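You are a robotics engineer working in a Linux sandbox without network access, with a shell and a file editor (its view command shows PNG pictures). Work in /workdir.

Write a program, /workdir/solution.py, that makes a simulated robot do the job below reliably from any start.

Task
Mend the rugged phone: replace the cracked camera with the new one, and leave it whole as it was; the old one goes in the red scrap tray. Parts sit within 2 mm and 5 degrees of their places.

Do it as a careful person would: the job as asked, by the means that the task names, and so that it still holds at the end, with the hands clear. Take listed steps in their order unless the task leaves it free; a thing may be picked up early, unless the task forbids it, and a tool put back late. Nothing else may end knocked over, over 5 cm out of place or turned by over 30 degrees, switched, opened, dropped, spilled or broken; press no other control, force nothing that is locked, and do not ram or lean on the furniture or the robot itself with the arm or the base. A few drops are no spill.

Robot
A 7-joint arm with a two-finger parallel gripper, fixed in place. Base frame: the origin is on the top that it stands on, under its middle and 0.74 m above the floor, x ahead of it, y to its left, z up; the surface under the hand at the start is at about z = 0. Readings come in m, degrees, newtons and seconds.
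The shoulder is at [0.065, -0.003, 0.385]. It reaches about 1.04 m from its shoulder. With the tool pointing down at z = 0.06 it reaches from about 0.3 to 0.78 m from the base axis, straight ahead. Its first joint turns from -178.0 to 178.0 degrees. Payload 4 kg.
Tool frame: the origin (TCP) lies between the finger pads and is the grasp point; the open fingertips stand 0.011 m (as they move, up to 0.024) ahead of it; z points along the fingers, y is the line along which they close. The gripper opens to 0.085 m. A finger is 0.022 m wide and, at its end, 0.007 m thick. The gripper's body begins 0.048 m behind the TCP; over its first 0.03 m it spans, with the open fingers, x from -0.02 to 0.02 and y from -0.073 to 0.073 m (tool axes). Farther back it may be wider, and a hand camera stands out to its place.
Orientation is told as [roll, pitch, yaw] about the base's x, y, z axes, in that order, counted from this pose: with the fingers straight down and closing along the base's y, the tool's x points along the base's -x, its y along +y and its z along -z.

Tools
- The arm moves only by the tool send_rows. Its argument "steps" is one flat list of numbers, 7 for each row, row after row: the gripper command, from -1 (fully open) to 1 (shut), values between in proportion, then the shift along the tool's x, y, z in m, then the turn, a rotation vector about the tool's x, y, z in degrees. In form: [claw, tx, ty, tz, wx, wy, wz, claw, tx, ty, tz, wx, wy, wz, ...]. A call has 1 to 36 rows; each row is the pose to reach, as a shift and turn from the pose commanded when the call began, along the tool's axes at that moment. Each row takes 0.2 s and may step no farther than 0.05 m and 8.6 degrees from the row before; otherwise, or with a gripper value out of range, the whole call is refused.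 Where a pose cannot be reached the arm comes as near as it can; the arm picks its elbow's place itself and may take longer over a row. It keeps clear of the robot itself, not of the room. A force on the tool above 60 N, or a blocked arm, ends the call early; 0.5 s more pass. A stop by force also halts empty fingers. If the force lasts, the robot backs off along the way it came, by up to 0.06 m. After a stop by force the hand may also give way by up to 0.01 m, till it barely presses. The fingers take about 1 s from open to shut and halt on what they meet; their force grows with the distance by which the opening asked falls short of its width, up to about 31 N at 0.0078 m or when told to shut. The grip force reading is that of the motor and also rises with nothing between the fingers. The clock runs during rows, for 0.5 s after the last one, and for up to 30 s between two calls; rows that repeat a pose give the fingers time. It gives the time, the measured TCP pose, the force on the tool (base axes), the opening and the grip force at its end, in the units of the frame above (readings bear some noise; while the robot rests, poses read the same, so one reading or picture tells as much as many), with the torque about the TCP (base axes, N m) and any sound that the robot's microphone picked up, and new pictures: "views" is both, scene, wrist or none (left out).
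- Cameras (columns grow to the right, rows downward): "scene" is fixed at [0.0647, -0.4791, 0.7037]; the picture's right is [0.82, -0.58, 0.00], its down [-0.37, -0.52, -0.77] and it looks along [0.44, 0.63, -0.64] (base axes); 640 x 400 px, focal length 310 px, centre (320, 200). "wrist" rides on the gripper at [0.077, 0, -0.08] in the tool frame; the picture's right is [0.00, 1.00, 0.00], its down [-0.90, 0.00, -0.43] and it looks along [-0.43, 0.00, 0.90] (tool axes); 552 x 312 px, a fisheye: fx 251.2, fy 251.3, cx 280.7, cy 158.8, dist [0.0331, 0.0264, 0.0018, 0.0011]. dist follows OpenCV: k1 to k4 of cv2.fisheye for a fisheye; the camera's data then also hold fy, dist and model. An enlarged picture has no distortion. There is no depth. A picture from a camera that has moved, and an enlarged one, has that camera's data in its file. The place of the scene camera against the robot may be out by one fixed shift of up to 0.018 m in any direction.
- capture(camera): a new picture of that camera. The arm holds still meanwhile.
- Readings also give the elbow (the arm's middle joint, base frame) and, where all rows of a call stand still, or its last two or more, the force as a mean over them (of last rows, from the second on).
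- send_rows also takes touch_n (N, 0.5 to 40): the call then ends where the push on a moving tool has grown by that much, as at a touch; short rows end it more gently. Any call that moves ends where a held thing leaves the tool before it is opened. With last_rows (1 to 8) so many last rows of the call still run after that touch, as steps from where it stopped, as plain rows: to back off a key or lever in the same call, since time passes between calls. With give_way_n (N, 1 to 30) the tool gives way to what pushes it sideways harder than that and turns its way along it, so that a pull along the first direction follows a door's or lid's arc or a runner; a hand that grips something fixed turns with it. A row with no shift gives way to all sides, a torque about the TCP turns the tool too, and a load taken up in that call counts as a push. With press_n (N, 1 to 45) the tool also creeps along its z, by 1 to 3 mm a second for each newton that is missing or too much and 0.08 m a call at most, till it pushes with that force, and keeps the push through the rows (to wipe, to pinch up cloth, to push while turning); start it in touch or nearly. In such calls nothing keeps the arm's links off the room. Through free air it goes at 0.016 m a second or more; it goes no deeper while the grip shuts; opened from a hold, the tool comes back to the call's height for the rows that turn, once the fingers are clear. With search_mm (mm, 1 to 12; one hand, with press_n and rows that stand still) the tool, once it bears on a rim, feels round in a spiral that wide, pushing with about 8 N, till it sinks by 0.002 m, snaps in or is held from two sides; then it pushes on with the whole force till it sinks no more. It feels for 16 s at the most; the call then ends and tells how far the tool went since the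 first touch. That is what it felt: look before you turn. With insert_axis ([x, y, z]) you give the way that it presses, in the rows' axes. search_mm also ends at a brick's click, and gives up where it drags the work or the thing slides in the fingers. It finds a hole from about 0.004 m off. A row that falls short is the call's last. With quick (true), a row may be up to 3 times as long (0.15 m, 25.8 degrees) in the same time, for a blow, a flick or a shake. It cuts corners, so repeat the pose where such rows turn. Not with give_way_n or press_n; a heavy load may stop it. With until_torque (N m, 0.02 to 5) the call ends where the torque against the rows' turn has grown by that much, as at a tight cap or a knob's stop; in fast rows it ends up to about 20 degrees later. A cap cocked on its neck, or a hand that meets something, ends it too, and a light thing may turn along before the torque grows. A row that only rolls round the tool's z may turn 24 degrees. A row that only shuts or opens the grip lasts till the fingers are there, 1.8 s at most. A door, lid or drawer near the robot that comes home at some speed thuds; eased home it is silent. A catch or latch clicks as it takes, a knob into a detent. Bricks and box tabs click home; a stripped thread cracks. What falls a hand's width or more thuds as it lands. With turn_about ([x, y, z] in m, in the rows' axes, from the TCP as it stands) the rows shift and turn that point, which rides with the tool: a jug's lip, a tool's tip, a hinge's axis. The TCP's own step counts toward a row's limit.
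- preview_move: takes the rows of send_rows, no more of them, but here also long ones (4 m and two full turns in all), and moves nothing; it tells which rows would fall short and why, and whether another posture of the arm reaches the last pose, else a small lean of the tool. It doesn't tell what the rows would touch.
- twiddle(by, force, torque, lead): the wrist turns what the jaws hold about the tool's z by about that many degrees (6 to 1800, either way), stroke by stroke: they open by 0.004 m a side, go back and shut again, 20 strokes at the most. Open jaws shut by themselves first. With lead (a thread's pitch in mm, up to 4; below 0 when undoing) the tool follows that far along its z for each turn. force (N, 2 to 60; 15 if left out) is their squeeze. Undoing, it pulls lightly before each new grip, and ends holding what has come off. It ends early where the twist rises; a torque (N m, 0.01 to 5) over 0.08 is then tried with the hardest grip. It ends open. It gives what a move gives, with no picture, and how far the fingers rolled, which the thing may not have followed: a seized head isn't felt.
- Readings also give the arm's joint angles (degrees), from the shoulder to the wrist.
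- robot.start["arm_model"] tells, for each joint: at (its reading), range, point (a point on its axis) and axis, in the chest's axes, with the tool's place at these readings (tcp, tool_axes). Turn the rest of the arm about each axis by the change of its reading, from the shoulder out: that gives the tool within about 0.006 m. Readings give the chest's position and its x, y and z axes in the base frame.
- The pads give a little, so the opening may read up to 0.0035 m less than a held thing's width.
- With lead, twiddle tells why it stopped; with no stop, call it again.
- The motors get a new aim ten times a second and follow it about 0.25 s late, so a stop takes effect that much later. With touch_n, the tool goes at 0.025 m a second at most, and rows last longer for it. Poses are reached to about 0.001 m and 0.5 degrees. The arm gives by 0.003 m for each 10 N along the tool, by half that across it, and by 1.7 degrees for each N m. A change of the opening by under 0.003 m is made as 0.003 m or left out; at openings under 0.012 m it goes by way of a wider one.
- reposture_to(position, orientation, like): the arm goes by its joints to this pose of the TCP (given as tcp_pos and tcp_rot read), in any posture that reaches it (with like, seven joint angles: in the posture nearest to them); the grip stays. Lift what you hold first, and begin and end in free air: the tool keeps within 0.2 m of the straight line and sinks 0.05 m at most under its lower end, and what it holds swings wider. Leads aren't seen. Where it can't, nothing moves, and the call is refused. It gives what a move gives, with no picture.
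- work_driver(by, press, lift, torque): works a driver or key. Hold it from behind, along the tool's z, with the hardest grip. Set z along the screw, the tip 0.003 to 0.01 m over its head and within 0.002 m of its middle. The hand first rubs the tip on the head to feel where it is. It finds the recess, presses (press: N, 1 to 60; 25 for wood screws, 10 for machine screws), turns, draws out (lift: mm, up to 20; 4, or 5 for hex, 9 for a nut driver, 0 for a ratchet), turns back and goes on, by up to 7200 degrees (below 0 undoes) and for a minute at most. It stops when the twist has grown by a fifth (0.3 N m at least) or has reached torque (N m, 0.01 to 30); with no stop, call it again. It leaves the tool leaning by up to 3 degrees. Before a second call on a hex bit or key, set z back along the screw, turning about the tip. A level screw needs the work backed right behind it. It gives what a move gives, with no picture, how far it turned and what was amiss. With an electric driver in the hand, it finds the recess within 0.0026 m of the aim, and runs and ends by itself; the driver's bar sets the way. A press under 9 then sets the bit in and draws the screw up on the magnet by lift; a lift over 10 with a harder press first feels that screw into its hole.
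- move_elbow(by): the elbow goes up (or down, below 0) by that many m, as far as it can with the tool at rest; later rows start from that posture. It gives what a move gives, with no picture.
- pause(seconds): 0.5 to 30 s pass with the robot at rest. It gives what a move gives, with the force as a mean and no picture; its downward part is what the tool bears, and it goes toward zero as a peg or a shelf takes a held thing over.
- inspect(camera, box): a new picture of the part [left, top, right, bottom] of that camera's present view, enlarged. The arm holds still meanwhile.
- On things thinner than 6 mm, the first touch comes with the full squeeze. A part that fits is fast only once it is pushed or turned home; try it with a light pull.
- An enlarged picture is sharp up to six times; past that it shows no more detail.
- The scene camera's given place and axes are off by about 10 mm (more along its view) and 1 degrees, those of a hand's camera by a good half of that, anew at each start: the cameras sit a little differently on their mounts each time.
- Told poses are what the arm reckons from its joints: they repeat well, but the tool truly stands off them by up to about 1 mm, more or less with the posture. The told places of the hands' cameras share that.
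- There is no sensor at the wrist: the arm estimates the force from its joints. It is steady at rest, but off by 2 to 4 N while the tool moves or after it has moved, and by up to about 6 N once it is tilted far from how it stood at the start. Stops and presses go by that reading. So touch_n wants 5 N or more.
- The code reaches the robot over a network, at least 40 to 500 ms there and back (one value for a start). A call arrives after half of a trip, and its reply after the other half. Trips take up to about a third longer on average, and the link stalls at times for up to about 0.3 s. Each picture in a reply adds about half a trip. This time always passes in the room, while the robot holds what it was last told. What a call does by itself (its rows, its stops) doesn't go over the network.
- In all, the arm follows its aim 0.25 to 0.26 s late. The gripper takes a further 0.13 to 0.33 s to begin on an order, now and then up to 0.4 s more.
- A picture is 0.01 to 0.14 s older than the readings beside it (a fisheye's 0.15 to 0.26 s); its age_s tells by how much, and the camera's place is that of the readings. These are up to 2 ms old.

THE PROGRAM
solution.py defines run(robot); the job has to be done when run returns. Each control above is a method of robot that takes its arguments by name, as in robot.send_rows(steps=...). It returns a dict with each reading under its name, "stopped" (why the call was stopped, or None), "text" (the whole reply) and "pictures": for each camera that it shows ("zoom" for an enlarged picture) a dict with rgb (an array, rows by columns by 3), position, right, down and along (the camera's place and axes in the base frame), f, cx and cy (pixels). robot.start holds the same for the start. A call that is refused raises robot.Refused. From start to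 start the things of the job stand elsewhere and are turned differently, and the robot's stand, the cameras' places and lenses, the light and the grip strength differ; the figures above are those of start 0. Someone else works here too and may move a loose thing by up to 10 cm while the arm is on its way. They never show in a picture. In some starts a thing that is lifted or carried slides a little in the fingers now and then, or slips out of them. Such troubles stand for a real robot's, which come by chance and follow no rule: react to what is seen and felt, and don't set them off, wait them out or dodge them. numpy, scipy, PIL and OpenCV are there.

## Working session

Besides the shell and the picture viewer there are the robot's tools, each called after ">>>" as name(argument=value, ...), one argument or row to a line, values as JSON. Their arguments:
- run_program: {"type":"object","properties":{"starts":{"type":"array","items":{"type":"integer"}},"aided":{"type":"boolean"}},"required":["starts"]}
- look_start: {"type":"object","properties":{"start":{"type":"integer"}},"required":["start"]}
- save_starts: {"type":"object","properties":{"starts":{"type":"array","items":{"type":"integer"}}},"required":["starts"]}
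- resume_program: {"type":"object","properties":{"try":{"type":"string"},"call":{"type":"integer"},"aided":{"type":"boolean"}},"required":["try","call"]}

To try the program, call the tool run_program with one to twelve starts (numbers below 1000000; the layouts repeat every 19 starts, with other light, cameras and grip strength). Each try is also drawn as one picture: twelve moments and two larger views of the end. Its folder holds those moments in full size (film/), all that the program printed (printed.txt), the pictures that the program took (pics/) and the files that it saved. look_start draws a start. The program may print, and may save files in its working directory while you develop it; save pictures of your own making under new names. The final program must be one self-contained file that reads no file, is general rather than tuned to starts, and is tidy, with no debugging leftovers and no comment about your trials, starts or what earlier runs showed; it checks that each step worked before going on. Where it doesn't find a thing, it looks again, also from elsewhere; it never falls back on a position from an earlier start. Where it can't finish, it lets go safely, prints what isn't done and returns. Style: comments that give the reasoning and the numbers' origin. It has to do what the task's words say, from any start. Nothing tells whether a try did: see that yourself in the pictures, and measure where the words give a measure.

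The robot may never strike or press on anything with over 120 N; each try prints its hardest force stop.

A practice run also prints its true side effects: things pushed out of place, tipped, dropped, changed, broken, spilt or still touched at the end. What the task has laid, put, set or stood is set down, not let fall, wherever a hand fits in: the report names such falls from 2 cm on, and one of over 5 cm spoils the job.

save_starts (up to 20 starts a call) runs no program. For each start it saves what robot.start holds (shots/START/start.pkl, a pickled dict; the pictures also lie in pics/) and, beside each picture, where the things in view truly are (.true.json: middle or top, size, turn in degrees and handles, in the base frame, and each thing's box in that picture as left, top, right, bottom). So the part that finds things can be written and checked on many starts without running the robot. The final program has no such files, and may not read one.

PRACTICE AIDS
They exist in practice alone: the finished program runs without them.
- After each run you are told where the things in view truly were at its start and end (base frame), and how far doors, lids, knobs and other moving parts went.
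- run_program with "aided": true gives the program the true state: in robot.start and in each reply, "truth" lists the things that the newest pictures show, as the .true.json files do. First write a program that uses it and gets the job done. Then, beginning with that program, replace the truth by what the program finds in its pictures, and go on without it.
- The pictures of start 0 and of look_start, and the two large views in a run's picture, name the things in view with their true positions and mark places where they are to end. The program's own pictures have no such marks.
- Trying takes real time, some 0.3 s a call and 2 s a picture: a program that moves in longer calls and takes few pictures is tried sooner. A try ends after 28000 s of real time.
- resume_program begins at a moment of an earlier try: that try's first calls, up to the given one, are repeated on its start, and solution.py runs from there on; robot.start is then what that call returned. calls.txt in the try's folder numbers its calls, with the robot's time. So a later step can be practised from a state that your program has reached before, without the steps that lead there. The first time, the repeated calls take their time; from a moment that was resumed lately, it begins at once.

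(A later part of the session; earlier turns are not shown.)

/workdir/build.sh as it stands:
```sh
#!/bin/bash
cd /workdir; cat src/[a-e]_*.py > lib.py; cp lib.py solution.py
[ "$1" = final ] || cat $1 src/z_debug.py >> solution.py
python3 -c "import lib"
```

```bash
cd /workdir && ./build.sh final && wc -l solution.py && awk 'length>100' solution.py; grep -n "INJ\|_S\[\|pickle\|truth" solution.py; sed -n '/^def tint/,/^def recognise/p;/^def is_bare/,/^# ---/p' solution.py; md5sum solution.py
```

```text
1057 solution.py
def tint(red, green, blue):
    """Green against red and blue together, which warm or cool light leaves as it is.

    It is 0.5 on the tray, 1.1 on bench and steel, 1.6 on the cover, 2.6 on the board.
    """
    return green ** 2 / np.maximum(red * blue, 1)


def has_its_colours(view, thing, where):
    """Tell apart things whose outlines are alike, by limits midway between their colours."""
    def colours(xy):
        return view.colours(carry(where, np.c_[xy, np.full(len(xy), thing.size[2])])).T + 1

    def blueness(xy):
        red, _, blue = np.median(colours(xy), axis=1)
        return blue / red

    if thing is TRAY:       # red from rim to rim, and not the cover's orange
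        red, green, blue = colours(list(product(range(-32, 33, 16), range(-40, 41, 10))))
        return np.mean((red > 1.7 * green) & (tint(red, green, blue) < 0.9)) > 0.85
    if thing is COVER:      # its ribs alone would also fit end for end, or one rib along
        red, _, blue = np.median([colours([(x, y) for x in (-56, 15, 56, -48, 6)])
                                  for y in range(-12, 13, 4)], axis=0)
        plain, ribs = np.split(red - blue, [3])     # gloss adds to both, and so drops out
        return np.all(plain > 0.6 * blue[:3]) and ribs.max() < plain.min()
    if thing in (OLD_CAMERA, NEW_CAMERA, GUARD):
        face = blueness([(x, 0) for x in range(-5, 6)])     # gold 0.2, steel 0.7
        if thing is GUARD:
            return face < 0.36
        blue_rings = blueness(lens_pair(3.9, 0, DARK)[:, :2]) > 1.35 * face
        return face > 0.36 and blue_rings == (thing is NEW_CAMERA)
    return True


def recognise(view, thing, trials, radius, swing):
def is_bare(view, points):
    """Which points of a grid lie on plain board or bench.

    Those two fill most of the grid, and are less red by 0.2 than even a grey thing.
    """
    pixels = view.project(points)
    logs = np.log(np.maximum(sample(cv2.GaussianBlur(view.rgb, (0, 0), 1.2), pixels), 0) + 10)
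    hue = logs - logs.mean(axis=2, keepdims=True)   # stays the same in a shadow
    step = cv2.morphologyEx(hue, cv2.MORPH_GRADIENT, np.ones((3, 3))).max(axis=2)
    seen, redness = view.shows(pixels), hue[..., 0]
    return seen & (redness < np.median(redness[seen]) + 0.1) & (step < 0.12)


def orange_on_green(view):
    """Where the cover may be, from afar: each orange patch's promise and middle.

    The promise is the area in mm2, up to the cover's own, times the share of
    green round about. So green or orange furniture alone counts for little.
    """
    cell = 5
    points = grid(pose(z=PHONE_TOP), 900, cell)     # as far as the arm reaches
    pixels = view.project(points)
    red, green, blue = cv2.split(sample(cv2.GaussianBlur(view.rgb, (0, 0), 1), pixels))
    board = (tint(red, green, blue) > 1.5) & (green > np.maximum(red, blue)) & (green > 20)
    board = cv2.blur(board.astype(np.float32), (240 // cell, 240 // cell))  # the board's width
    orange = (red > 1.3 * green) & (red > 2.7 * blue) & (tint(red, green, blue) > 0.9)
    orange &= (red > 40) & view.shows(pixels)
    orange = cv2.morphologyEx(orange.astype(np.uint8), cv2.MORPH_CLOSE, np.ones((3, 3)))   # ribs
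    count, labels = cv2.connectedComponents(orange)
    return [(min(patch.sum() * cell ** 2, np.prod(COVER.size[:2])) * board[patch].mean(),
             points[patch].mean(axis=0)) for patch in (labels == i for i in range(1, count))]


# ----------------------------------------------------------------------- arm
0ead62397cd2cea9b5aa7fde6eabeaae  solution.py
```

>>> run_program(
  starts=[42012,42013,42014,42015,42016,42017,42018,42019,42020,42021,42022,42023],
)

```text
start 42012: the program ran to its end; ended at 324 s after 175 calls; force stops 0; side effects: none; picture: runs/034_start42012/film.png
truly, at the start (base frame, m): clamped phone middle [0.208, 0.574, 0.019], turned -88.0 degrees; new camera middle [0.249, 0.68, 0.017], turned -88.0 degrees; camera guard middle [0.246, 0.575, 0.031], turned -88.0 degrees; rugged cover middle [0.208, 0.574, 0.032], turned -88.0 degrees; cracked camera middle [0.246, 0.575, 0.03], turned -88.0 degrees; scrap top [0.253, 0.425, 0.009], turned -88.0 degrees; red scrap tray middle [0.253, 0.425, 0.015], turned -88.0 degrees; long battery middle [0.253, 0.28, 0.016], turned -90.0 degrees; red silicone pad middle [0.327, 0.205, 0.017], turned -90.0 degrees; new screen middle [0.18, 0.205, 0.016], turned -90.0 degrees; parts board middle [0.253, 0.187, 0.007], turned -90.0 degrees; leaflet middle [0.471, 0.611, 0.133], turned -84.0 degrees; green job board middle [0.208, 0.574, 0.007], turned -88.0 degrees; open handset middle [0.327, 0.115, 0.017], turned -90.0 degrees; blue silicone pad middle [0.18, 0.115, 0.016], turned -90.0 degrees
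truly, at the end (base frame, m): clamped phone middle [0.208, 0.575, 0.019], turned -88.0 degrees; new camera middle [0.246, 0.576, 0.03], turned -88.0 degrees; camera guard middle [0.246, 0.576, 0.031], turned -88.0 degrees; rugged cover middle [0.208, 0.575, 0.032], turned -88.0 degrees; cracked camera middle [0.254, 0.426, 0.012], turned -88.0 degrees; scrap top [0.253, 0.426, 0.009], turned -88.0 degrees; red scrap tray middle [0.253, 0.426, 0.015], turned -88.0 degrees; long battery middle [0.253, 0.28, 0.016], turned -90.0 degrees; green job board middle [0.208, 0.574, 0.007], turned -88.0 degrees; new screen middle [0.18, 0.205, 0.016], turned -90.0 degrees; red silicone pad middle [0.327, 0.205, 0.017], turned -90.0 degrees; parts board middle [0.253, 0.187, 0.007], turned -90.0 degrees; leaflet middle [0.471, 0.611, 0.133], turned -84.0 degrees; blue silicone pad middle [0.18, 0.115, 0.016], turned -90.0 degrees; open handset middle [0.327, 0.115, 0.017], turned -90.0 degrees
Done: finding the phone and its parts.
Done: taking off the cover.
Done: taking off the guard.
Done: scrapping the cracked camera.
Done: fitting the new camera.
Done: refitting the guard.
Done: refitting the cover.
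Done: seeing that the cracked camera is still in the tray.

start 42013: the program ran to its end; ended at 296 s after 192 calls; force stops 0; side effects: none; picture: runs/034_start42013/film.png
truly, at the start (base frame, m): clamped phone middle [0.561, -0.183, 0.019], turned -162.0 degrees; new camera middle [0.675, -0.194, 0.017], turned -162.0 degrees; camera guard middle [0.573, -0.22, 0.031], turned -162.0 degrees; rugged cover middle [0.561, -0.183, 0.032], turned -162.0 degrees; scrap top [0.431, -0.267, 0.009], turned -162.0 degrees
truly, at the end (base frame, m): clamped phone middle [0.563, -0.184, 0.019], turned -162.0 degrees; new camera middle [0.574, -0.22, 0.03], turned -162.0 degrees; camera guard middle [0.574, -0.22, 0.031], turned -163.0 degrees; rugged cover middle [0.563, -0.184, 0.032], turned -162.0 degrees; cracked camera middle [0.432, -0.267, 0.012], turned -162.0 degrees; scrap top [0.431, -0.267, 0.009], turned -162.0 degrees; red scrap tray middle [0.431, -0.267, 0.015], turned -162.0 degrees; long battery middle [0.28, -0.253, 0.016], turned 180.0 degrees; green job board middle [0.562, -0.184, 0.007], turned -162.0 degrees; red silicone pad middle [0.205, -0.327, 0.017], turned 180.0 degrees; new screen middle [0.205, -0.18, 0.016], turned 180.0 degrees; leaflet middle [0.618, -0.473, 0.133], turned -175.0 degrees; parts board middle [0.187, -0.253, 0.007], turned 180.0 degrees; open handset middle [0.115, -0.327, 0.017], turned 180.0 degrees; blue silicone pad middle [0.115, -0.18, 0.016], turned 180.0 degrees
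Done: finding the phone and its parts.
Done: taking off the cover.
Done: taking off the guard.
Done: scrapping the cracked camera.
Done: fitting the new camera.
Done: refitting the guard.
Once more, since the part slipped out of the fingers.
Done: refitting the cover.
Done: seeing that the cracked camera is still in the tray.

start 42014: the program ran to its end; ended at 357 s after 186 calls; force stops 0; side effects: none; picture: runs/034_start42014/film.png
truly, at the start (base frame, m): clamped phone middle [0.233, 0.546, 0.019], turned -90.0 degrees; new camera middle [0.278, 0.651, 0.017], turned -90.0 degrees; camera guard middle [0.271, 0.546, 0.031], turned -90.0 degrees; rugged cover middle [0.233, 0.546, 0.032], turned -90.0 degrees; cracked camera middle [0.271, 0.546, 0.03], turned -90.0 degrees; scrap top [0.273, 0.396, 0.009], turned -90.0 degrees; leaflet middle [0.501, 0.563, 0.133], turned -96.0 degrees; red scrap tray middle [0.273, 0.396, 0.015], turned -90.0 degrees; green job board middle [0.233, 0.546, 0.007], turned -90.0 degrees; long battery middle [0.303, 0.23, 0.016], turned -90.0 degrees; red silicone pad middle [0.377, 0.155, 0.017], turned -90.0 degrees; new screen middle [0.23, 0.155, 0.016], turned -90.0 degrees; parts board middle [0.303, 0.137, 0.007], turned -90.0 degrees
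truly, at the end (base frame, m): clamped phone middle [0.233, 0.547, 0.019], turned -90.0 degrees; new camera middle [0.271, 0.547, 0.03], turned -90.0 degrees; camera guard middle [0.271, 0.547, 0.031], turned -89.0 degrees; rugged cover middle [0.233, 0.547, 0.032], turned -90.0 degrees; cracked camera middle [0.272, 0.396, 0.012], turned -90.0 degrees; scrap top [0.273, 0.397, 0.009], turned -90.0 degrees; red scrap tray middle [0.273, 0.397, 0.015], turned -90.0 degrees; green job board middle [0.233, 0.547, 0.007], turned -90.0 degrees; long battery middle [0.303, 0.23, 0.016], turned -90.0 degrees; new screen middle [0.23, 0.155, 0.016], turned -90.0 degrees; leaflet middle [0.501, 0.563, 0.133], turned -96.0 degrees; red silicone pad middle [0.377, 0.155, 0.017], turned -90.0 degrees; parts board middle [0.303, 0.137, 0.007], turned -90.0 degrees; blue silicone pad middle [0.23, 0.065, 0.016], turned -90.0 degrees; open handset middle [0.377, 0.065, 0.017], turned -90.0 degrees
Done: finding the phone and its parts.
Done: taking off the cover.
Done: taking off the guard.
Done: scrapping the cracked camera.
Done: fitting the new camera.
Done: refitting the guard.
Once more, since the cover is no longer where it was.
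Done: refitting the cover.
Done: seeing that the cracked camera is still in the tray.

start 42015: the program ran to its end; ended at 304 s after 175 calls; force stops 0; side effects: none; picture: runs/034_start42015/film.png
truly, at the start (base frame, m): clamped phone middle [0.569, 0.261, 0.019], turned -129.0 degrees; new camera middle [0.669, 0.316, 0.017], turned -129.0 degrees; camera guard middle [0.598, 0.238, 0.031], turned -129.0 degrees; rugged cover middle [0.569, 0.261, 0.032], turned -129.0 degrees; scrap top [0.507, 0.119, 0.009], turned -129.0 degrees; red scrap tray middle [0.507, 0.119, 0.015], turned -129.0 degrees; long battery middle [0.377, 0.019, 0.016], turned -135.0 degrees; green job board middle [0.569, 0.261, 0.007], turned -129.0 degrees; new screen middle [0.272, 0.018, 0.016], turned -135.0 degrees; parts board middle [0.311, -0.047, 0.007], turned -135.0 degrees; red silicone pad middle [0.376, -0.086, 0.017], turned -135.0 degrees; blue silicone pad middle [0.209, -0.046, 0.016], turned -135.0 degrees; leaflet middle [0.78, 0.089, 0.133], turned -133.0 degrees; open handset middle [0.313, -0.15, 0.017], turned -135.0 degrees
truly, at the end (base frame, m): clamped phone middle [0.57, 0.262, 0.019], turned -128.0 degrees; new camera middle [0.599, 0.238, 0.03], turned -129.0 degrees; camera guard middle [0.599, 0.238, 0.031], turned -128.0 degrees; rugged cover middle [0.57, 0.262, 0.032], turned -128.0 degrees; cracked camera middle [0.508, 0.12, 0.012], turned -129.0 degrees; scrap top [0.507, 0.119, 0.009], turned -128.0 degrees; red scrap tray middle [0.507, 0.119, 0.015], turned -128.0 degrees; long battery middle [0.377, 0.019, 0.016], turned -135.0 degrees; green job board middle [0.569, 0.262, 0.007], turned -128.0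 degrees; red silicone pad middle [0.376, -0.086, 0.017], turned -135.0 degrees; leaflet middle [0.78, 0.089, 0.133], turned -133.0 degrees; new screen middle [0.272, 0.018, 0.016], turned -135.0 degrees; parts board middle [0.311, -0.047, 0.007], turned -135.0 degrees; open handset middle [0.313, -0.15, 0.017], turned -135.0 degrees; blue silicone pad middle [0.209, -0.046, 0.016], turned -135.0 degrees
Done: finding the phone and its parts.
Done: taking off the cover.
Done: taking off the guard.
Done: scrapping the cracked camera.
Done: fitting the new camera.
Done: refitting the guard.
Done: refitting the cover.
Done: seeing that the cracked camera is still in the tray.

start 42016: the program ran to its end; ended at 351 s after 182 calls; force stops 0; side effects: none; picture: runs/034_start42016/film.png
truly, at the start (base frame, m): clamped phone middle [0.563, -0.184, 0.019], turned -162.0 degrees; new camera middle [0.677, -0.195, 0.017], turned -162.0 degrees; camera guard middle [0.575, -0.22, 0.031], turned -162.0 degrees; rugged cover middle [0.563, -0.184, 0.032], turned -162.0 degrees; cracked camera middle [0.575, -0.22, 0.03], turned -162.0 degrees; scrap top [0.432, -0.268, 0.009], turned -162.0 degrees; green job board middle [0.563, -0.184, 0.007], turned -162.0 degrees; red scrap tray middle [0.432, -0.268, 0.015], turned -162.0 degrees; long battery middle [0.28, -0.253, 0.016], turned 180.0 degrees; leaflet middle [0.657, -0.46, 0.133], turned 179.0 degrees; new screen middle [0.205, -0.18, 0.016], turned 180.0 degrees; parts board middle [0.187, -0.253, 0.007], turned 180.0 degrees
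truly, at the end (base frame, m): clamped phone middle [0.564, -0.184, 0.019], turned -162.0 degrees; new camera middle [0.576, -0.221, 0.03], turned -162.0 degrees; camera guard middle [0.576, -0.221, 0.031], turned -161.0 degrees; rugged cover middle [0.564, -0.184, 0.032], turned -162.0 degrees; cracked camera middle [0.433, -0.268, 0.012], turned -162.0 degrees; scrap top [0.433, -0.268, 0.009], turned -162.0 degrees; red scrap tray middle [0.433, -0.268, 0.015], turned -162.0 degrees; long battery middle [0.28, -0.253, 0.016], turned 180.0 degrees; green job board middle [0.564, -0.184, 0.007], turned -162.0 degrees; red silicone pad middle [0.205, -0.327, 0.017], turned 180.0 degrees; new screen middle [0.205, -0.18, 0.016], turned 180.0 degrees; parts board middle [0.187, -0.253, 0.007], turned 180.0 degrees; leaflet middle [0.657, -0.46, 0.133], turned 179.0 degrees; open handset middle [0.115, -0.327, 0.017], turned 180.0 degrees; blue silicone pad middle [0.115, -0.18, 0.016], turned 180.0 degrees
Done: finding the phone and its parts.
Done: taking off the cover.
Done: taking off the guard.
Done: scrapping the cracked camera.
Done: fitting the new camera.
Once more, since the camera guard has slid in the fingers.
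Done: refitting the guard.
Done: refitting the cover.
Done: seeing that the cracked camera is still in the tray.

start 42017: the program ran to its end; ended at 249 s after 175 calls; force stops 0; side effects: none; picture: runs/034_start42017/film.png
truly, at the start (base frame, m): clamped phone middle [0.515, 0.258, 0.019], turned -141.0 degrees; new camera middle [0.625, 0.288, 0.017], turned -141.0 degrees; camera guard middle [0.539, 0.228, 0.031], turned -141.0 degrees; rugged cover middle [0.515, 0.258, 0.032], turned -141.0 degrees; scrap top [0.423, 0.133, 0.009], turned -141.0 degrees
truly, at the end (base frame, m): clamped phone middle [0.516, 0.258, 0.019], turned -141.0 degrees; new camera middle [0.54, 0.228, 0.03], turned -142.0 degrees; camera guard middle [0.54, 0.228, 0.031], turned -141.0 degrees; rugged cover middle [0.516, 0.258, 0.032], turned -141.0 degrees; cracked camera middle [0.424, 0.133, 0.012], turned -141.0 degrees; scrap top [0.423, 0.133, 0.009], turned -141.0 degrees; red scrap tray middle [0.423, 0.133, 0.015], turned -141.0 degrees; long battery middle [0.377, 0.019, 0.016], turned -135.0 degrees; green job board middle [0.515, 0.258, 0.007], turned -141.0 degrees; new screen middle [0.272, 0.018, 0.016], turned -135.0 degrees; parts board middle [0.311, -0.047, 0.007], turned -135.0 degrees; red silicone pad middle [0.376, -0.086, 0.017], turned -135.0 degrees; blue silicone pad middle [0.209, -0.046, 0.016], turned -135.0 degrees; leaflet middle [0.751, 0.123, 0.133], turned -144.0 degrees; open handset middle [0.313, -0.15, 0.017], turned -135.0 degrees; press base middle [0.17, -0.177, 0.025], turned -135.0 degrees
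Done: finding the phone and its parts.
Done: taking off the cover.
Done: taking off the guard.
Done: scrapping the cracked camera.
Done: fitting the new camera.
Done: refitting the guard.
Done: refitting the cover.
Done: seeing that the cracked camera is still in the tray.

start 42018: the program ran to its end; ended at 354 s after 212 calls; force stops 0; side effects: none; picture: runs/034_start42018/film.png
truly, at the start (base frame, m): clamped phone middle [0.668, 0.33, 0.019], turned -124.0 degrees; new camera middle [0.764, 0.391, 0.017], turned -124.0 degrees; rugged cover middle [0.668, 0.33, 0.032], turned -124.0 degrees; scrap top [0.616, 0.183, 0.009], turned -124.0 degrees
truly, at the end (base frame, m): clamped phone middle [0.669, 0.33, 0.019], turned -124.0 degrees; new camera middle [0.701, 0.309, 0.03], turned -124.0 degrees; camera guard middle [0.701, 0.309, 0.031], turned -124.0 degrees; rugged cover middle [0.669, 0.33, 0.032], turned -124.0 degrees; cracked camera middle [0.617, 0.183, 0.012], turned -125.0 degrees; scrap top [0.617, 0.183, 0.009], turned -124.0 degrees; red scrap tray middle [0.617, 0.183, 0.015], turned -124.0 degrees; green job board middle [0.668, 0.33, 0.007], turned -124.0 degrees; long battery middle [0.483, 0.054, 0.016], turned -135.0 degrees; leaflet middle [0.863, 0.11, 0.133], turned -144.0 degrees; new screen middle [0.378, 0.053, 0.016], turned -135.0 degrees; red silicone pad middle [0.482, -0.051, 0.017], turned -135.0 degrees; parts board middle [0.417, -0.011, 0.007], turned -135.0 degrees; blue silicone pad middle [0.315, -0.011, 0.016], turned -135.0 degrees; open handset middle [0.419, -0.115, 0.017], turned -135.0 degrees
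Done: finding the phone and its parts.
Done: taking off the cover.
Done: taking off the guard.
Done: scrapping the cracked camera.
Done: fitting the new camera.
Done: refitting the guard.
Done: refitting the cover.
Done: seeing that the cracked camera is still in the tray.

start 42019: the program ran to its end; ended at 253 s after 175 calls; force stops 0; side effects: none; picture: runs/034_start42019/film.png
truly, at the start (base frame, m): clamped phone middle [0.569, 0.165, 0.019], turned -132.0 degrees; new camera middle [0.673, 0.212, 0.017], turned -132.0 degrees; rugged cover middle [0.569, 0.165, 0.032], turned -132.0 degrees; scrap top [0.497, 0.027, 0.009], turned -132.0 degrees
truly, at the end (base frame, m): clamped phone middle [0.57, 0.165, 0.019], turned -132.0 degrees; new camera middle [0.598, 0.14, 0.03], turned -132.0 degrees; camera guard middle [0.598, 0.14, 0.031], turned -132.0 degrees; rugged cover middle [0.57, 0.165, 0.032], turned -132.0 degrees; cracked camera middle [0.498, 0.028, 0.012], turned -132.0 degrees; scrap top [0.498, 0.027, 0.009], turned -132.0 degrees; red scrap tray middle [0.498, 0.027, 0.015], turned -132.0 degrees; green job board middle [0.569, 0.165, 0.007], turned -132.0 degrees; leaflet middle [0.694, -0.082, 0.133], turned -138.0 degrees; long battery middle [0.342, -0.087, 0.016], turned -135.0 degrees; red silicone pad middle [0.341, -0.192, 0.017], turned -135.0 degrees; new screen middle [0.237, -0.088, 0.016], turned -135.0 degrees; parts board middle [0.276, -0.153, 0.007], turned -135.0 degrees; open handset middle [0.277, -0.256, 0.017], turned -135.0 degrees; blue silicone pad middle [0.173, -0.152, 0.016], turned -135.0 degrees
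Done: finding the phone and its parts.
Done: taking off the cover.
Done: taking off the guard.
Done: scrapping the cracked camera.
Done: fitting the new camera.
Done: refitting the guard.
Done: refitting the cover.
Done: seeing that the cracked camera is still in the tray.

start 42020: the program ran to its end; ended at 309 s after 193 calls; force stops 0; side effects: none; picture: runs/034_start42020/film.png
truly, at the start (base frame, m): clamped phone middle [0.648, 0.297, 0.019], turned -139.0 degrees; new camera middle [0.757, 0.332, 0.017], turned -139.0 degrees; camera guard middle [0.673, 0.268, 0.031], turned -139.0 degrees; rugged cover middle [0.648, 0.297, 0.032], turned -139.0 degrees; scrap top [0.562, 0.168, 0.009], turned -139.0 degrees; leaflet middle [0.466, -0.332, 0.133], turned -135.0 degrees; open handset middle [0.419, -0.115, 0.017], turned -135.0 degrees; red silicone pad middle [0.482, -0.051, 0.017], turned -135.0 degrees; parts board middle [0.417, -0.011, 0.007], turned -135.0 degrees; long battery middle [0.483, 0.054, 0.016], turned -135.0 degrees; press base middle [0.276, -0.141, 0.025], turned -135.0 degrees; blue silicone pad middle [0.315, -0.011, 0.016], turned -135.0 degrees; new screen middle [0.378, 0.053, 0.016], turned -135.0 degrees
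truly, at the end (base frame, m): clamped phone middle [0.649, 0.297, 0.019], turned -139.0 degrees; new camera middle [0.674, 0.269, 0.03], turned -139.0 degrees; camera guard middle [0.674, 0.269, 0.031], turned -139.0 degrees; rugged cover middle [0.649, 0.297, 0.032], turned -139.0 degrees; cracked camera middle [0.563, 0.168, 0.012], turned -139.0 degrees; scrap top [0.562, 0.168, 0.009], turned -139.0 degrees; red scrap tray middle [0.562, 0.168, 0.015], turned -139.0 degrees; long battery middle [0.483, 0.054, 0.016], turned -135.0 degrees; green job board middle [0.649, 0.297, 0.007], turned -139.0 degrees; new screen middle [0.378, 0.053, 0.016], turned -135.0 degrees; red silicone pad middle [0.482, -0.051, 0.017], turned -135.0 degrees; parts board middle [0.417, -0.011, 0.007], turned -135.0 degrees; blue silicone pad middle [0.315, -0.011, 0.016], turned -135.0 degrees; leaflet middle [0.899, 0.146, 0.133], turned -132.0 degrees; open handset middle [0.419, -0.115, 0.017], turned -135.0 degrees
Done: finding the phone and its parts.
Done: taking off the cover.
Done: taking off the guard.
Done: scrapping the cracked camera.
Done: fitting the new camera.
Done: refitting the guard.
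Done: refitting the cover.
Done: seeing that the cracked camera is still in the tray.

start 42021: the program ran to its end; ended at 240 s after 170 calls; force stops 0; side effects: none; picture: runs/034_start42021/film.png
truly, at the start (base frame, m): clamped phone middle [0.516, 0.146, 0.019], turned -139.0 degrees; new camera middle [0.624, 0.181, 0.017], turned -139.0 degrees; rugged cover middle [0.516, 0.146, 0.032], turned -139.0 degrees; scrap top [0.429, 0.017, 0.009], turned -139.0 degrees; green job board middle [0.516, 0.146, 0.007], turned -139.0 degrees; red scrap tray middle [0.429, 0.017, 0.015], turned -139.0 degrees
truly, at the end (base frame, m): clamped phone middle [0.516, 0.146, 0.019], turned -139.0 degrees; new camera middle [0.541, 0.118, 0.03], turned -139.0 degrees; camera guard middle [0.541, 0.118, 0.031], turned -139.0 degrees; rugged cover middle [0.516, 0.146, 0.032], turned -139.0 degrees; cracked camera middle [0.43, 0.017, 0.012], turned -139.0 degrees; scrap top [0.43, 0.017, 0.009], turned -139.0 degrees; red scrap tray middle [0.43, 0.017, 0.015], turned -139.0 degrees; long battery middle [0.342, -0.087, 0.016], turned -135.0 degrees; green job board middle [0.516, 0.146, 0.007], turned -139.0 degrees; new screen middle [0.237, -0.088, 0.016], turned -135.0 degrees; red silicone pad middle [0.341, -0.192, 0.017], turned -135.0 degrees; parts board middle [0.276, -0.153, 0.007], turned -135.0 degrees; leaflet middle [0.737, -0.028, 0.133], turned -131.0 degrees; blue silicone pad middle [0.173, -0.152, 0.016], turned -135.0 degrees; open handset middle [0.277, -0.256, 0.017], turned -135.0 degrees
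Done: finding the phone and its parts.
Done: taking off the cover.
Done: taking off the guard.
Done: scrapping the cracked camera.
Done: fitting the new camera.
Done: refitting the guard.
Done: refitting the cover.
Done: seeing that the cracked camera is still in the tray.

start 42022: the program ran to its end; ended at 264 s after 175 calls; force stops 0; side effects: none; picture: runs/034_start42022/film.png
truly, at the start (base frame, m): clamped phone middle [0.256, 0.552, 0.019], turned -96.0 degrees; new camera middle [0.311, 0.652, 0.017], turned -96.0 degrees; camera guard middle [0.294, 0.548, 0.031], turned -96.0 degrees; rugged cover middle [0.256, 0.552, 0.032], turned -96.0 degrees; cracked camera middle [0.294, 0.548, 0.03], turned -96.0 degrees; scrap top [0.281, 0.399, 0.009], turned -96.0 degrees; long battery middle [0.303, 0.23, 0.016], turned -90.0 degrees; red silicone pad middle [0.377, 0.155, 0.017], turned -90.0 degrees; parts board middle [0.303, 0.137, 0.007], turned -90.0 degrees; red scrap tray middle [0.281, 0.399, 0.015], turned -96.0 degrees; leaflet middle [0.491, 0.502, 0.133], turned -90.0 degrees; new screen middle [0.23, 0.155, 0.016], turned -90.0 degrees; open handset middle [0.377, 0.065, 0.017], turned -90.0 degrees; blue silicone pad middle [0.23, 0.065, 0.016], turned -90.0 degrees; leaflet middle [0.564, -0.055, 0.133], turned -90.0 degrees; green job board middle [0.256, 0.552, 0.007], turned -96.0 degrees
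truly, at the end (base frame, m): clamped phone middle [0.257, 0.554, 0.019], turned -96.0 degrees; new camera middle [0.294, 0.55, 0.03], turned -96.0 degrees; camera guard middle [0.294, 0.55, 0.031], turned -96.0 degrees; rugged cover middle [0.257, 0.554, 0.032], turned -95.0 degrees; cracked camera middle [0.281, 0.4, 0.012], turned -96.0 degrees; scrap top [0.281, 0.4, 0.009], turned -96.0 degrees; red scrap tray middle [0.281, 0.4, 0.015], turned -96.0 degrees; green job board middle [0.256, 0.553, 0.007], turned -96.0 degrees; long battery middle [0.303, 0.23, 0.016], turned -90.0 degrees; leaflet middle [0.491, 0.502, 0.133], turned -90.0 degrees; new screen middle [0.23, 0.155, 0.016], turned -90.0 degrees; red silicone pad middle [0.377, 0.155, 0.017], turned -90.0 degrees; parts board middle [0.303, 0.137, 0.007], turned -90.0 degrees; blue silicone pad middle [0.23, 0.065, 0.016], turned -90.0 degrees; open handset middle [0.377, 0.065, 0.017], turned -90.0 degrees
Done: finding the phone and its parts.
Done: taking off the cover.
Done: taking off the guard.
Done: scrapping the cracked camera.
Done: fitting the new camera.
Done: refitting the guard.
Done: refitting the cover.
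Done: seeing that the cracked camera is still in the tray.

start 42023: the program ran to its end; ended at 251 s after 174 calls; force stops 0; side effects: none; picture: runs/034_start42023/film.png
truly, at the start (base frame, m): clamped phone middle [0.601, -0.238, 0.019], turned -178.0 degrees; new camera middle [0.707, -0.28, 0.017], turned -178.0 degrees; camera guard middle [0.602, -0.276, 0.031], turned -178.0 degrees; rugged cover middle [0.601, -0.238, 0.032], turned -178.0 degrees; cracked camera middle [0.602, -0.276, 0.03], turned -178.0 degrees; scrap top [0.745, -0.187, 0.009], turned 16.0 degrees; green job board middle [0.601, -0.238, 0.007], turned -178.0 degrees; red scrap tray middle [0.745, -0.187, 0.015], turned 16.0 degrees; long battery middle [0.28, -0.253, 0.016], turned -180.0 degrees
truly, at the end (base frame, m): clamped phone middle [0.602, -0.239, 0.019], turned -178.0 degrees; new camera middle [0.604, -0.277, 0.03], turned -178.0 degrees; camera guard middle [0.604, -0.277, 0.031], turned -178.0 degrees; rugged cover middle [0.602, -0.239, 0.032], turned -178.0 degrees; cracked camera middle [0.747, -0.187, 0.012], turned -178.0 degrees; scrap top [0.746, -0.187, 0.009], turned 16.0 degrees; red scrap tray middle [0.746, -0.187, 0.015], turned 16.0 degrees; green job board middle [0.601, -0.239, 0.007], turned -178.0 degrees; leaflet middle [0.553, -0.511, 0.133], turned -178.0 degrees
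Done: finding the phone and its parts.
Done: taking off the cover.
Done: taking off the guard.
Done: scrapping the cracked camera.
Done: fitting the new camera.
Done: refitting the guard.
Done: refitting the cover.
Done: seeing that the cracked camera is still in the tray.
```

>>> run_program(
  starts=[42024,42025,42026,42027,42028,42029,42030],
)

```text
start 42024: the program ran to its end; ended at 300 s after 175 calls; force stops 0; side effects: none; picture: runs/035_start42024/film.png
truly, at the start (base frame, m): clamped phone middle [0.614, 0.247, 0.019], turned -143.0 degrees; new camera middle [0.725, 0.273, 0.017], turned -143.0 degrees; camera guard middle [0.637, 0.216, 0.031], turned -143.0 degrees; rugged cover middle [0.614, 0.247, 0.032], turned -143.0 degrees; scrap top [0.518, 0.125, 0.009], turned -143.0 degrees; red scrap tray middle [0.518, 0.125, 0.015], turned -143.0 degrees; long battery middle [0.448, 0.019, 0.016], turned -135.0 degrees; new screen middle [0.343, 0.018, 0.016], turned -135.0 degrees; green job board middle [0.614, 0.247, 0.007], turned -143.0 degrees; parts board middle [0.382, -0.047, 0.007], turned -135.0 degrees; blue silicone pad middle [0.279, -0.046, 0.016], turned -135.0 degrees; red silicone pad middle [0.447, -0.086, 0.017], turned -135.0 degrees
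truly, at the end (base frame, m): clamped phone middle [0.615, 0.247, 0.019], turned -143.0 degrees; new camera middle [0.638, 0.217, 0.03], turned -143.0 degrees; camera guard middle [0.638, 0.217, 0.031], turned -143.0 degrees; rugged cover middle [0.615, 0.247, 0.032], turned -143.0 degrees; cracked camera middle [0.518, 0.125, 0.012], turned -143.0 degrees; scrap top [0.518, 0.125, 0.009], turned -143.0 degrees; red scrap tray middle [0.518, 0.125, 0.015], turned -143.0 degrees; long battery middle [0.448, 0.019, 0.016], turned -135.0 degrees; green job board middle [0.615, 0.247, 0.007], turned -143.0 degrees; new screen middle [0.343, 0.018, 0.016], turned -135.0 degrees; red silicone pad middle [0.447, -0.086, 0.017], turned -135.0 degrees; parts board middle [0.382, -0.047, 0.007], turned -135.0 degrees; leaflet middle [0.833, 0.092, 0.133], turned -138.0 degrees; blue silicone pad middle [0.279, -0.046, 0.016], turned -135.0 degrees; open handset middle [0.383, -0.15, 0.017], turned -135.0 degrees; press base middle [0.24, -0.177, 0.025], turned -135.0 degrees
Done: finding the phone and its parts.
Done: taking off the cover.
Done: taking off the guard.
Done: scrapping the cracked camera.
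Done: fitting the new camera.
Done: refitting the guard.
Done: refitting the cover.
Done: seeing that the cracked camera is still in the tray.

start 42025: the program ran to its end; ended at 331 s after 172 calls; force stops 0; side effects: none; picture: runs/035_start42025/film.png
truly, at the start (base frame, m): clamped phone middle [0.565, 0.238, 0.019], turned -133.0 degrees; new camera middle [0.669, 0.285, 0.017], turned -133.0 degrees; camera guard middle [0.593, 0.212, 0.031], turned -133.0 degrees; rugged cover middle [0.565, 0.238, 0.032], turned -133.0 degrees; cracked camera middle [0.593, 0.212, 0.03], turned -133.0 degrees; scrap top [0.493, 0.1, 0.009], turned -133.0 degrees; leaflet middle [0.734, 0.046, 0.133], turned -135.0 degrees; red scrap tray middle [0.493, 0.1, 0.015], turned -133.0 degrees; long battery middle [0.377, 0.019, 0.016], turned -135.0 degrees; red silicone pad middle [0.376, -0.086, 0.017], turned -135.0 degrees; green job board middle [0.565, 0.238, 0.007], turned -133.0 degrees; parts board middle [0.311, -0.047, 0.007], turned -135.0 degrees; open handset middle [0.313, -0.15, 0.017], turned -135.0 degrees; new screen middle [0.272, 0.018, 0.016], turned -135.0 degrees
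truly, at the end (base frame, m): clamped phone middle [0.566, 0.238, 0.019], turned -133.0 degrees; new camera middle [0.594, 0.213, 0.03], turned -133.0 degrees; camera guard middle [0.594, 0.213, 0.031], turned -132.0 degrees; rugged cover middle [0.566, 0.238, 0.032], turned -133.0 degrees; cracked camera middle [0.493, 0.1, 0.012], turned -133.0 degrees; scrap top [0.494, 0.101, 0.009], turned -133.0 degrees; red scrap tray middle [0.494, 0.101, 0.015], turned -133.0 degrees; long battery middle [0.377, 0.019, 0.016], turned -135.0 degrees; green job board middle [0.566, 0.238, 0.007], turned -133.0 degrees; leaflet middle [0.734, 0.046, 0.133], turned -135.0 degrees; red silicone pad middle [0.376, -0.086, 0.017], turned -135.0 degrees; new screen middle [0.272, 0.018, 0.016], turned -135.0 degrees; parts board middle [0.311, -0.047, 0.007], turned -135.0 degrees; open handset middle [0.313, -0.15, 0.017], turned -135.0 degrees; blue silicone pad middle [0.209, -0.046, 0.016], turned -135.0 degrees
Done: finding the phone and its parts.
Done: taking off the cover.
Done: taking off the guard.
Done: scrapping the cracked camera.
Done: fitting the new camera.
Done: refitting the guard.
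Done: refitting the cover.
Done: seeing that the cracked camera is still in the tray.

start 42026: the program ran to its end; ended at 287 s after 177 calls; force stops 0; side effects: none; picture: runs/035_start42026/film.png
truly, at the start (base frame, m): clamped phone middle [0.586, 0.235, 0.019], turned -117.0 degrees; new camera middle [0.674, 0.308, 0.017], turned -117.0 degrees; camera guard middle [0.619, 0.218, 0.031], turned -117.0 degrees; rugged cover middle [0.586, 0.235, 0.032], turned -117.0 degrees; cracked camera middle [0.619, 0.218, 0.03], turned -117.0 degrees; scrap top [0.553, 0.083, 0.009], turned -117.0 degrees; red scrap tray middle [0.553, 0.083, 0.015], turned -117.0 degrees; long battery middle [0.412, -0.016, 0.016], turned -135.0 degrees; red silicone pad middle [0.412, -0.122, 0.017], turned -135.0 degrees; leaflet middle [0.787, 0.021, 0.133], turned -129.0 degrees; parts board middle [0.346, -0.082, 0.007], turned -135.0 degrees; new screen middle [0.308, -0.018, 0.016], turned -135.0 degrees; open handset middle [0.348, -0.185, 0.017], turned -135.0 degrees; green job board middle [0.586, 0.235, 0.007], turned -117.0 degrees; blue silicone pad middle [0.244, -0.081, 0.016], turned -135.0 degrees
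truly, at the end (base frame, m): clamped phone middle [0.587, 0.236, 0.019], turned -117.0 degrees; new camera middle [0.621, 0.218, 0.03], turned -117.0 degrees; camera guard middle [0.621, 0.218, 0.031], turned -117.0 degrees; rugged cover middle [0.587, 0.236, 0.032], turned -117.0 degrees; cracked camera middle [0.553, 0.083, 0.012], turned -117.0 degrees; scrap top [0.553, 0.084, 0.009], turned -117.0 degrees; red scrap tray middle [0.553, 0.084, 0.015], turned -117.0 degrees; long battery middle [0.412, -0.016, 0.016], turned -135.0 degrees; green job board middle [0.586, 0.235, 0.007], turned -117.0 degrees; leaflet middle [0.787, 0.021, 0.133], turned -129.0 degrees; red silicone pad middle [0.412, -0.122, 0.017], turned -135.0 degrees; new screen middle [0.308, -0.018, 0.016], turned -135.0 degrees; parts board middle [0.346, -0.082, 0.007], turned -135.0 degrees; open handset middle [0.348, -0.185, 0.017], turned -135.0 degrees; blue silicone pad middle [0.244, -0.081, 0.016], turned -135.0 degrees
Done: finding the phone and its parts.
Done: taking off the cover.
Done: taking off the guard.
Done: scrapping the cracked camera.
Done: fitting the new camera.
Done: refitting the guard.
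Done: refitting the cover.
Done: seeing that the cracked camera is still in the tray.

start 42027: the program ran to its end; ended at 319 s after 175 calls; force stops 0; side effects: none; picture: runs/035_start42027/film.png
truly, at the start (base frame, m): clamped phone middle [0.293, 0.557, 0.019], turned -84.0 degrees; new camera middle [0.327, 0.666, 0.017], turned -84.0 degrees; camera guard middle [0.33, 0.561, 0.031], turned -84.0 degrees; rugged cover middle [0.293, 0.557, 0.032], turned -84.0 degrees; cracked camera middle [0.33, 0.561, 0.03], turned -84.0 degrees; scrap top [0.347, 0.412, 0.009], turned -84.0 degrees; red scrap tray middle [0.347, 0.412, 0.015], turned -84.0 degrees; leaflet middle [0.546, 0.497, 0.133], turned -85.0 degrees; long battery middle [0.303, 0.23, 0.016], turned -90.0 degrees; green job board middle [0.293, 0.557, 0.007], turned -84.0 degrees; red silicone pad middle [0.377, 0.155, 0.017], turned -90.0 degrees; new screen middle [0.23, 0.155, 0.016], turned -90.0 degrees; parts board middle [0.303, 0.137, 0.007], turned -90.0 degrees; open handset middle [0.377, 0.065, 0.017], turned -90.0 degrees
truly, at the end (base frame, m): clamped phone middle [0.293, 0.558, 0.019], turned -84.0 degrees; new camera middle [0.331, 0.562, 0.03], turned -84.0 degrees; camera guard middle [0.331, 0.562, 0.031], turned -84.0 degrees; rugged cover middle [0.293, 0.558, 0.032], turned -84.0 degrees; cracked camera middle [0.347, 0.412, 0.012], turned -84.0 degrees; scrap top [0.348, 0.412, 0.009], turned -84.0 degrees; red scrap tray middle [0.348, 0.412, 0.015], turned -84.0 degrees; green job board middle [0.293, 0.557, 0.007], turned -84.0 degrees; leaflet middle [0.546, 0.497, 0.133], turned -85.0 degrees; long battery middle [0.303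, 0.23, 0.016], turned -90.0 degrees; red silicone pad middle [0.377, 0.155, 0.017], turned -90.0 degrees; new screen middle [0.23, 0.155, 0.016], turned -90.0 degrees; parts board middle [0.303, 0.137, 0.007], turned -90.0 degrees; open handset middle [0.377, 0.065, 0.017], turned -90.0 degrees; blue silicone pad middle [0.23, 0.065, 0.016], turned -90.0 degrees
Done: finding the phone and its parts.
Done: taking off the cover.
Done: taking off the guard.
Done: scrapping the cracked camera.
Done: fitting the new camera.
Done: refitting the guard.
Done: refitting the cover.
Done: seeing that the cracked camera is still in the tray.

start 42028: the program ran to its end; ended at 258 s after 172 calls; force stops 0; side effects: none; picture: runs/035_start42028/film.png
truly, at the start (base frame, m): clamped phone middle [0.592, 0.258, 0.019], turned -138.0 degrees; new camera middle [0.701, 0.295, 0.017], turned -138.0 degrees; camera guard middle [0.618, 0.23, 0.031], turned -138.0 degrees; rugged cover middle [0.592, 0.258, 0.032], turned -138.0 degrees; cracked camera middle [0.618, 0.23, 0.03], turned -138.0 degrees; scrap top [0.507, 0.128, 0.009], turned -138.0 degrees; red silicone pad middle [0.447, -0.086, 0.017], turned -135.0 degrees; open handset middle [0.383, -0.15, 0.017], turned -135.0 degrees; leaflet middle [0.43, -0.367, 0.133], turned -135.0 degrees; long battery middle [0.448, 0.019, 0.016], turned -135.0 degrees; parts board middle [0.382, -0.047, 0.007], turned -135.0 degrees; new screen middle [0.343, 0.018, 0.016], turned -135.0 degrees; blue silicone pad middle [0.279, -0.046, 0.016], turned -135.0 degrees; red scrap tray middle [0.507, 0.128, 0.015], turned -138.0 degrees; press base middle [0.24, -0.177, 0.025], turned -135.0 degrees
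truly, at the end (base frame, m): clamped phone middle [0.593, 0.259, 0.019], turned -138.0 degrees; new camera middle [0.619, 0.231, 0.03], turned -138.0 degrees; camera guard middle [0.618, 0.23, 0.031], turned -138.0 degrees; rugged cover middle [0.593, 0.259, 0.032], turned -138.0 degrees; cracked camera middle [0.508, 0.129, 0.012], turned -138.0 degrees; scrap top [0.508, 0.129, 0.009], turned -138.0 degrees; red scrap tray middle [0.508, 0.129, 0.015], turned -138.0 degrees; long battery middle [0.448, 0.019, 0.016], turned -135.0 degrees; green job board middle [0.593, 0.258, 0.007], turned -138.0 degrees; new screen middle [0.343, 0.018, 0.016], turned -135.0 degrees; red silicone pad middle [0.447, -0.086, 0.017], turned -135.0 degrees; parts board middle [0.382, -0.047, 0.007], turned -135.0 degrees; blue silicone pad middle [0.279, -0.046, 0.016], turned -135.0 degrees; open handset middle [0.383, -0.15, 0.017], turned -135.0 degrees; leaflet middle [0.848, 0.152, 0.133], turned -139.0 degrees; press base middle [0.24, -0.177, 0.025], turned -135.0 degrees
Done: finding the phone and its parts.
Done: taking off the cover.
Done: taking off the guard.
Done: scrapping the cracked camera.
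Done: fitting the new camera.
Done: refitting the guard.
Done: refitting the cover.
Done: seeing that the cracked camera is still in the tray.

start 42029: the program ran to its end; ended at 289 s after 186 calls; force stops 0; side effects: none; picture: runs/035_start42029/film.png
truly, at the start (base frame, m): clamped phone middle [0.613, 0.258, 0.019], turned -132.0 degrees; new camera middle [0.717, 0.305, 0.017], turned -132.0 degrees; camera guard middle [0.641, 0.232, 0.031], turned -132.0 degrees; rugged cover middle [0.613, 0.258, 0.032], turned -132.0 degrees; cracked camera middle [0.641, 0.232, 0.03], turned -132.0 degrees; scrap top [0.542, 0.12, 0.009], turned -132.0 degrees; red scrap tray middle [0.542, 0.12, 0.015], turned -132.0 degrees; long battery middle [0.448, 0.019, 0.016], turned -135.0 degrees; red silicone pad middle [0.447, -0.086, 0.017], turned -135.0 degrees; new screen middle [0.343, 0.018, 0.016], turned -135.0 degrees; green job board middle [0.613, 0.258, 0.007], turned -132.0 degrees; parts board middle [0.382, -0.047, 0.007], turned -135.0 degrees; leaflet middle [0.849, 0.086, 0.133], turned -131.0 degrees; open handset middle [0.383, -0.15, 0.017], turned -135.0 degrees; blue silicone pad middle [0.279, -0.046, 0.016], turned -135.0 degrees
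truly, at the end (base frame, m): clamped phone middle [0.614, 0.258, 0.019], turned -132.0 degrees; new camera middle [0.643, 0.233, 0.03], turned -132.0 degrees; camera guard middle [0.643, 0.233, 0.031], turned -133.0 degrees; rugged cover middle [0.614, 0.258, 0.032], turned -132.0 degrees; cracked camera middle [0.544, 0.12, 0.012], turned -133.0 degrees; scrap top [0.542, 0.12, 0.009], turned -132.0 degrees; red scrap tray middle [0.542, 0.12, 0.015], turned -132.0 degrees; long battery middle [0.448, 0.019, 0.016], turned -135.0 degrees; green job board middle [0.614, 0.258, 0.007], turned -132.0 degrees; new screen middle [0.343, 0.018, 0.016], turned -135.0 degrees; red silicone pad middle [0.447, -0.086, 0.017], turned -135.0 degrees; parts board middle [0.382, -0.047, 0.007], turned -135.0 degrees; leaflet middle [0.849, 0.086, 0.133], turned -131.0 degrees; blue silicone pad middle [0.279, -0.046, 0.016], turned -135.0 degrees; open handset middle [0.383, -0.15, 0.017], turned -135.0 degrees
Done: finding the phone and its parts.
Done: taking off the cover.
Done: taking off the guard.
Done: scrapping the cracked camera.
Done: fitting the new camera.
Done: refitting the guard.
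Done: refitting the cover.
Done: seeing that the cracked camera is still in the tray.

start 42030: the program ran to its end; ended at 363 s after 191 calls; force stops 0; side effects: none; picture: runs/035_start42030/film.png
truly, at the start (base frame, m): clamped phone middle [0.666, 0.276, 0.019], turned -125.0 degrees; new camera middle [0.763, 0.337, 0.017], turned -125.0 degrees; camera guard middle [0.697, 0.254, 0.031], turned -125.0 degrees; rugged cover middle [0.666, 0.276, 0.032], turned -125.0 degrees; scrap top [0.613, 0.13, 0.009], turned -125.0 degrees; green job board middle [0.666, 0.276, 0.007], turned -125.0 degrees; red scrap tray middle [0.613, 0.13, 0.015], turned -125.0 degrees; long battery middle [0.483, 0.054, 0.016], turned -135.0 degrees; new screen middle [0.378, 0.053, 0.016], turned -135.0 degrees; leaflet middle [0.864, 0.094, 0.133], turned -134.0 degrees; parts board middle [0.417, -0.011, 0.007], turned -135.0 degrees; red silicone pad middle [0.482, -0.051, 0.017], turned -135.0 degrees
truly, at the end (base frame, m): clamped phone middle [0.667, 0.277, 0.019], turned -125.0 degrees; new camera middle [0.699, 0.255, 0.03], turned -125.0 degrees; camera guard middle [0.699, 0.255, 0.031], turned -125.0 degrees; rugged cover middle [0.667, 0.277, 0.032], turned -125.0 degrees; cracked camera middle [0.615, 0.131, 0.012], turned -125.0 degrees; scrap top [0.614, 0.13, 0.009], turned -125.0 degrees; red scrap tray middle [0.614, 0.13, 0.015], turned -125.0 degrees; long battery middle [0.483, 0.054, 0.016], turned -135.0 degrees; green job board middle [0.667, 0.276, 0.007], turned -125.0 degrees; leaflet middle [0.864, 0.094, 0.133], turned -134.0 degrees; red silicone pad middle [0.482, -0.051, 0.017], turned -135.0 degrees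; new screen middle [0.378, 0.053, 0.016], turned -135.0 degrees; parts board middle [0.417, -0.011, 0.007], turned -135.0 degrees; open handset middle [0.419, -0.115, 0.017], turned -135.0 degrees; blue silicone pad middle [0.315, -0.011, 0.016], turned -135.0 degrees
Done: finding the phone and its parts.
Done: taking off the cover.
Done: taking off the guard.
Done: scrapping the cracked camera.
Done: fitting the new camera.
Done: refitting the guard.
Done: refitting the cover.
Done: seeing that the cracked camera is still in the tray.
```

View /workdir/runs/034_start42013/film.png

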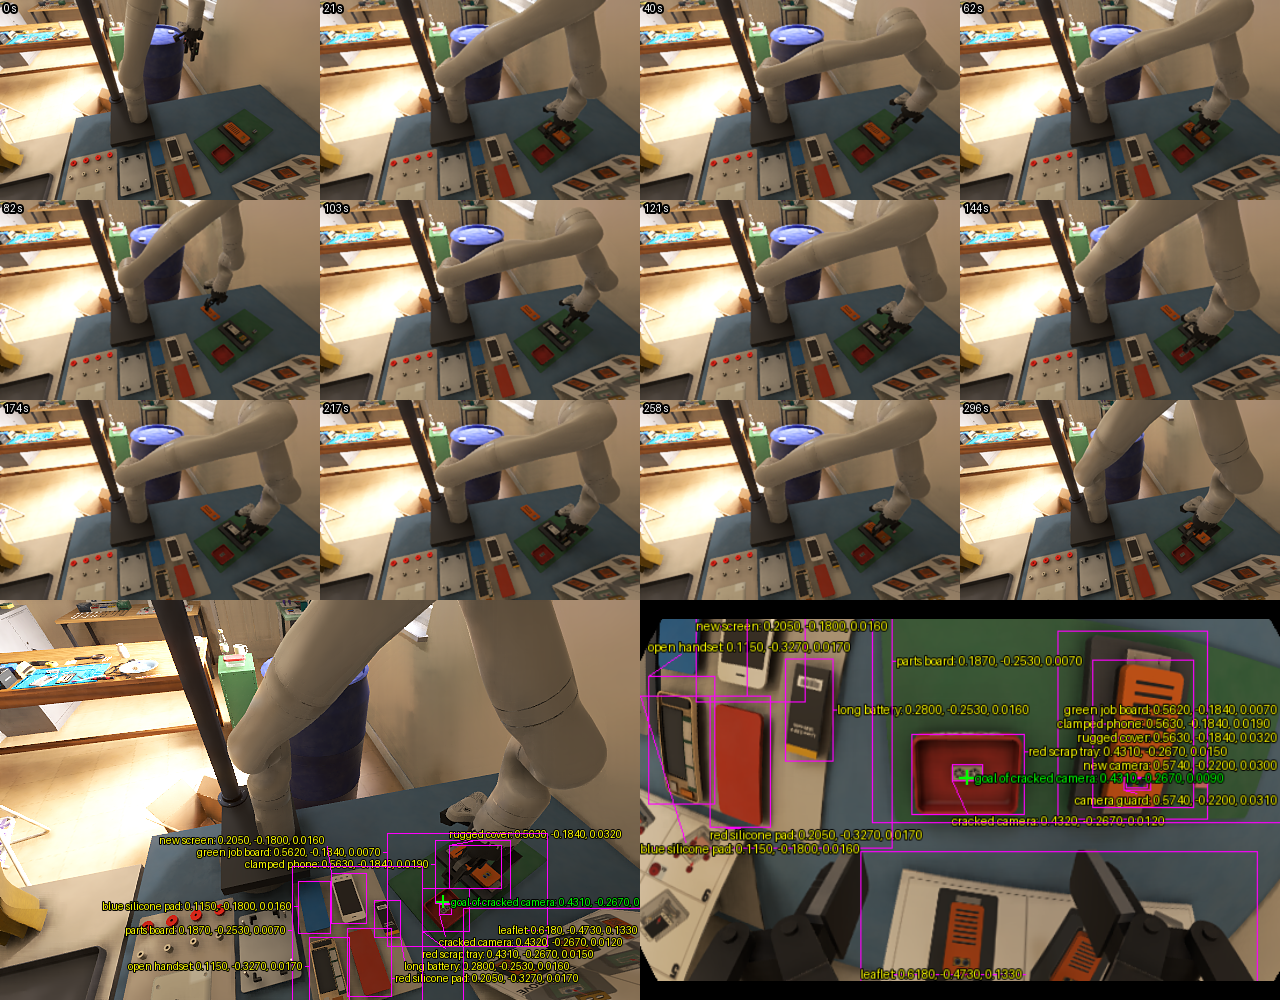

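```bash
cd /workdir && md5sum solution.py runs/034_start42012/solution.py runs/035_start42030/solution.py && tail -22 solution.py
```

```text
0ead62397cd2cea9b5aa7fde6eabeaae  solution.py
0ead62397cd2cea9b5aa7fde6eabeaae  runs/034_start42012/solution.py
0ead62397cd2cea9b5aa7fde6eabeaae  runs/035_start42030/solution.py


def run(robot):
    job = Repair(robot)
    steps = [("finding the phone and its parts", job.survey),
             ("taking off the cover", job.take_off, COVER),
             ("taking off the guard", job.take_off, GUARD),
             ("scrapping the cracked camera", job.scrap, OLD_CAMERA),
             ("fitting the new camera", job.fit_in, NEW_CAMERA),
             ("refitting the guard", job.fit_in, GUARD),
             ("refitting the cover", job.fit_in, COVER),
             ("seeing that the cracked camera is still in the tray", job.scrap, OLD_CAMERA)]
    try:
        while steps:
            job.persist(*steps[0][1:])
            print(f"Done: {steps.pop(0)[0]}.")
    except (GiveUp, robot.Refused) as why:
        print(f"Stopping, since {why}. Not done: {', '.join(step[0] for step in steps)}.")
    try:
        job.persist(job.withdraw)
    except (GiveUp, robot.Refused) as why:
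        print(f"The hand may not be clear, since {why}.")
```

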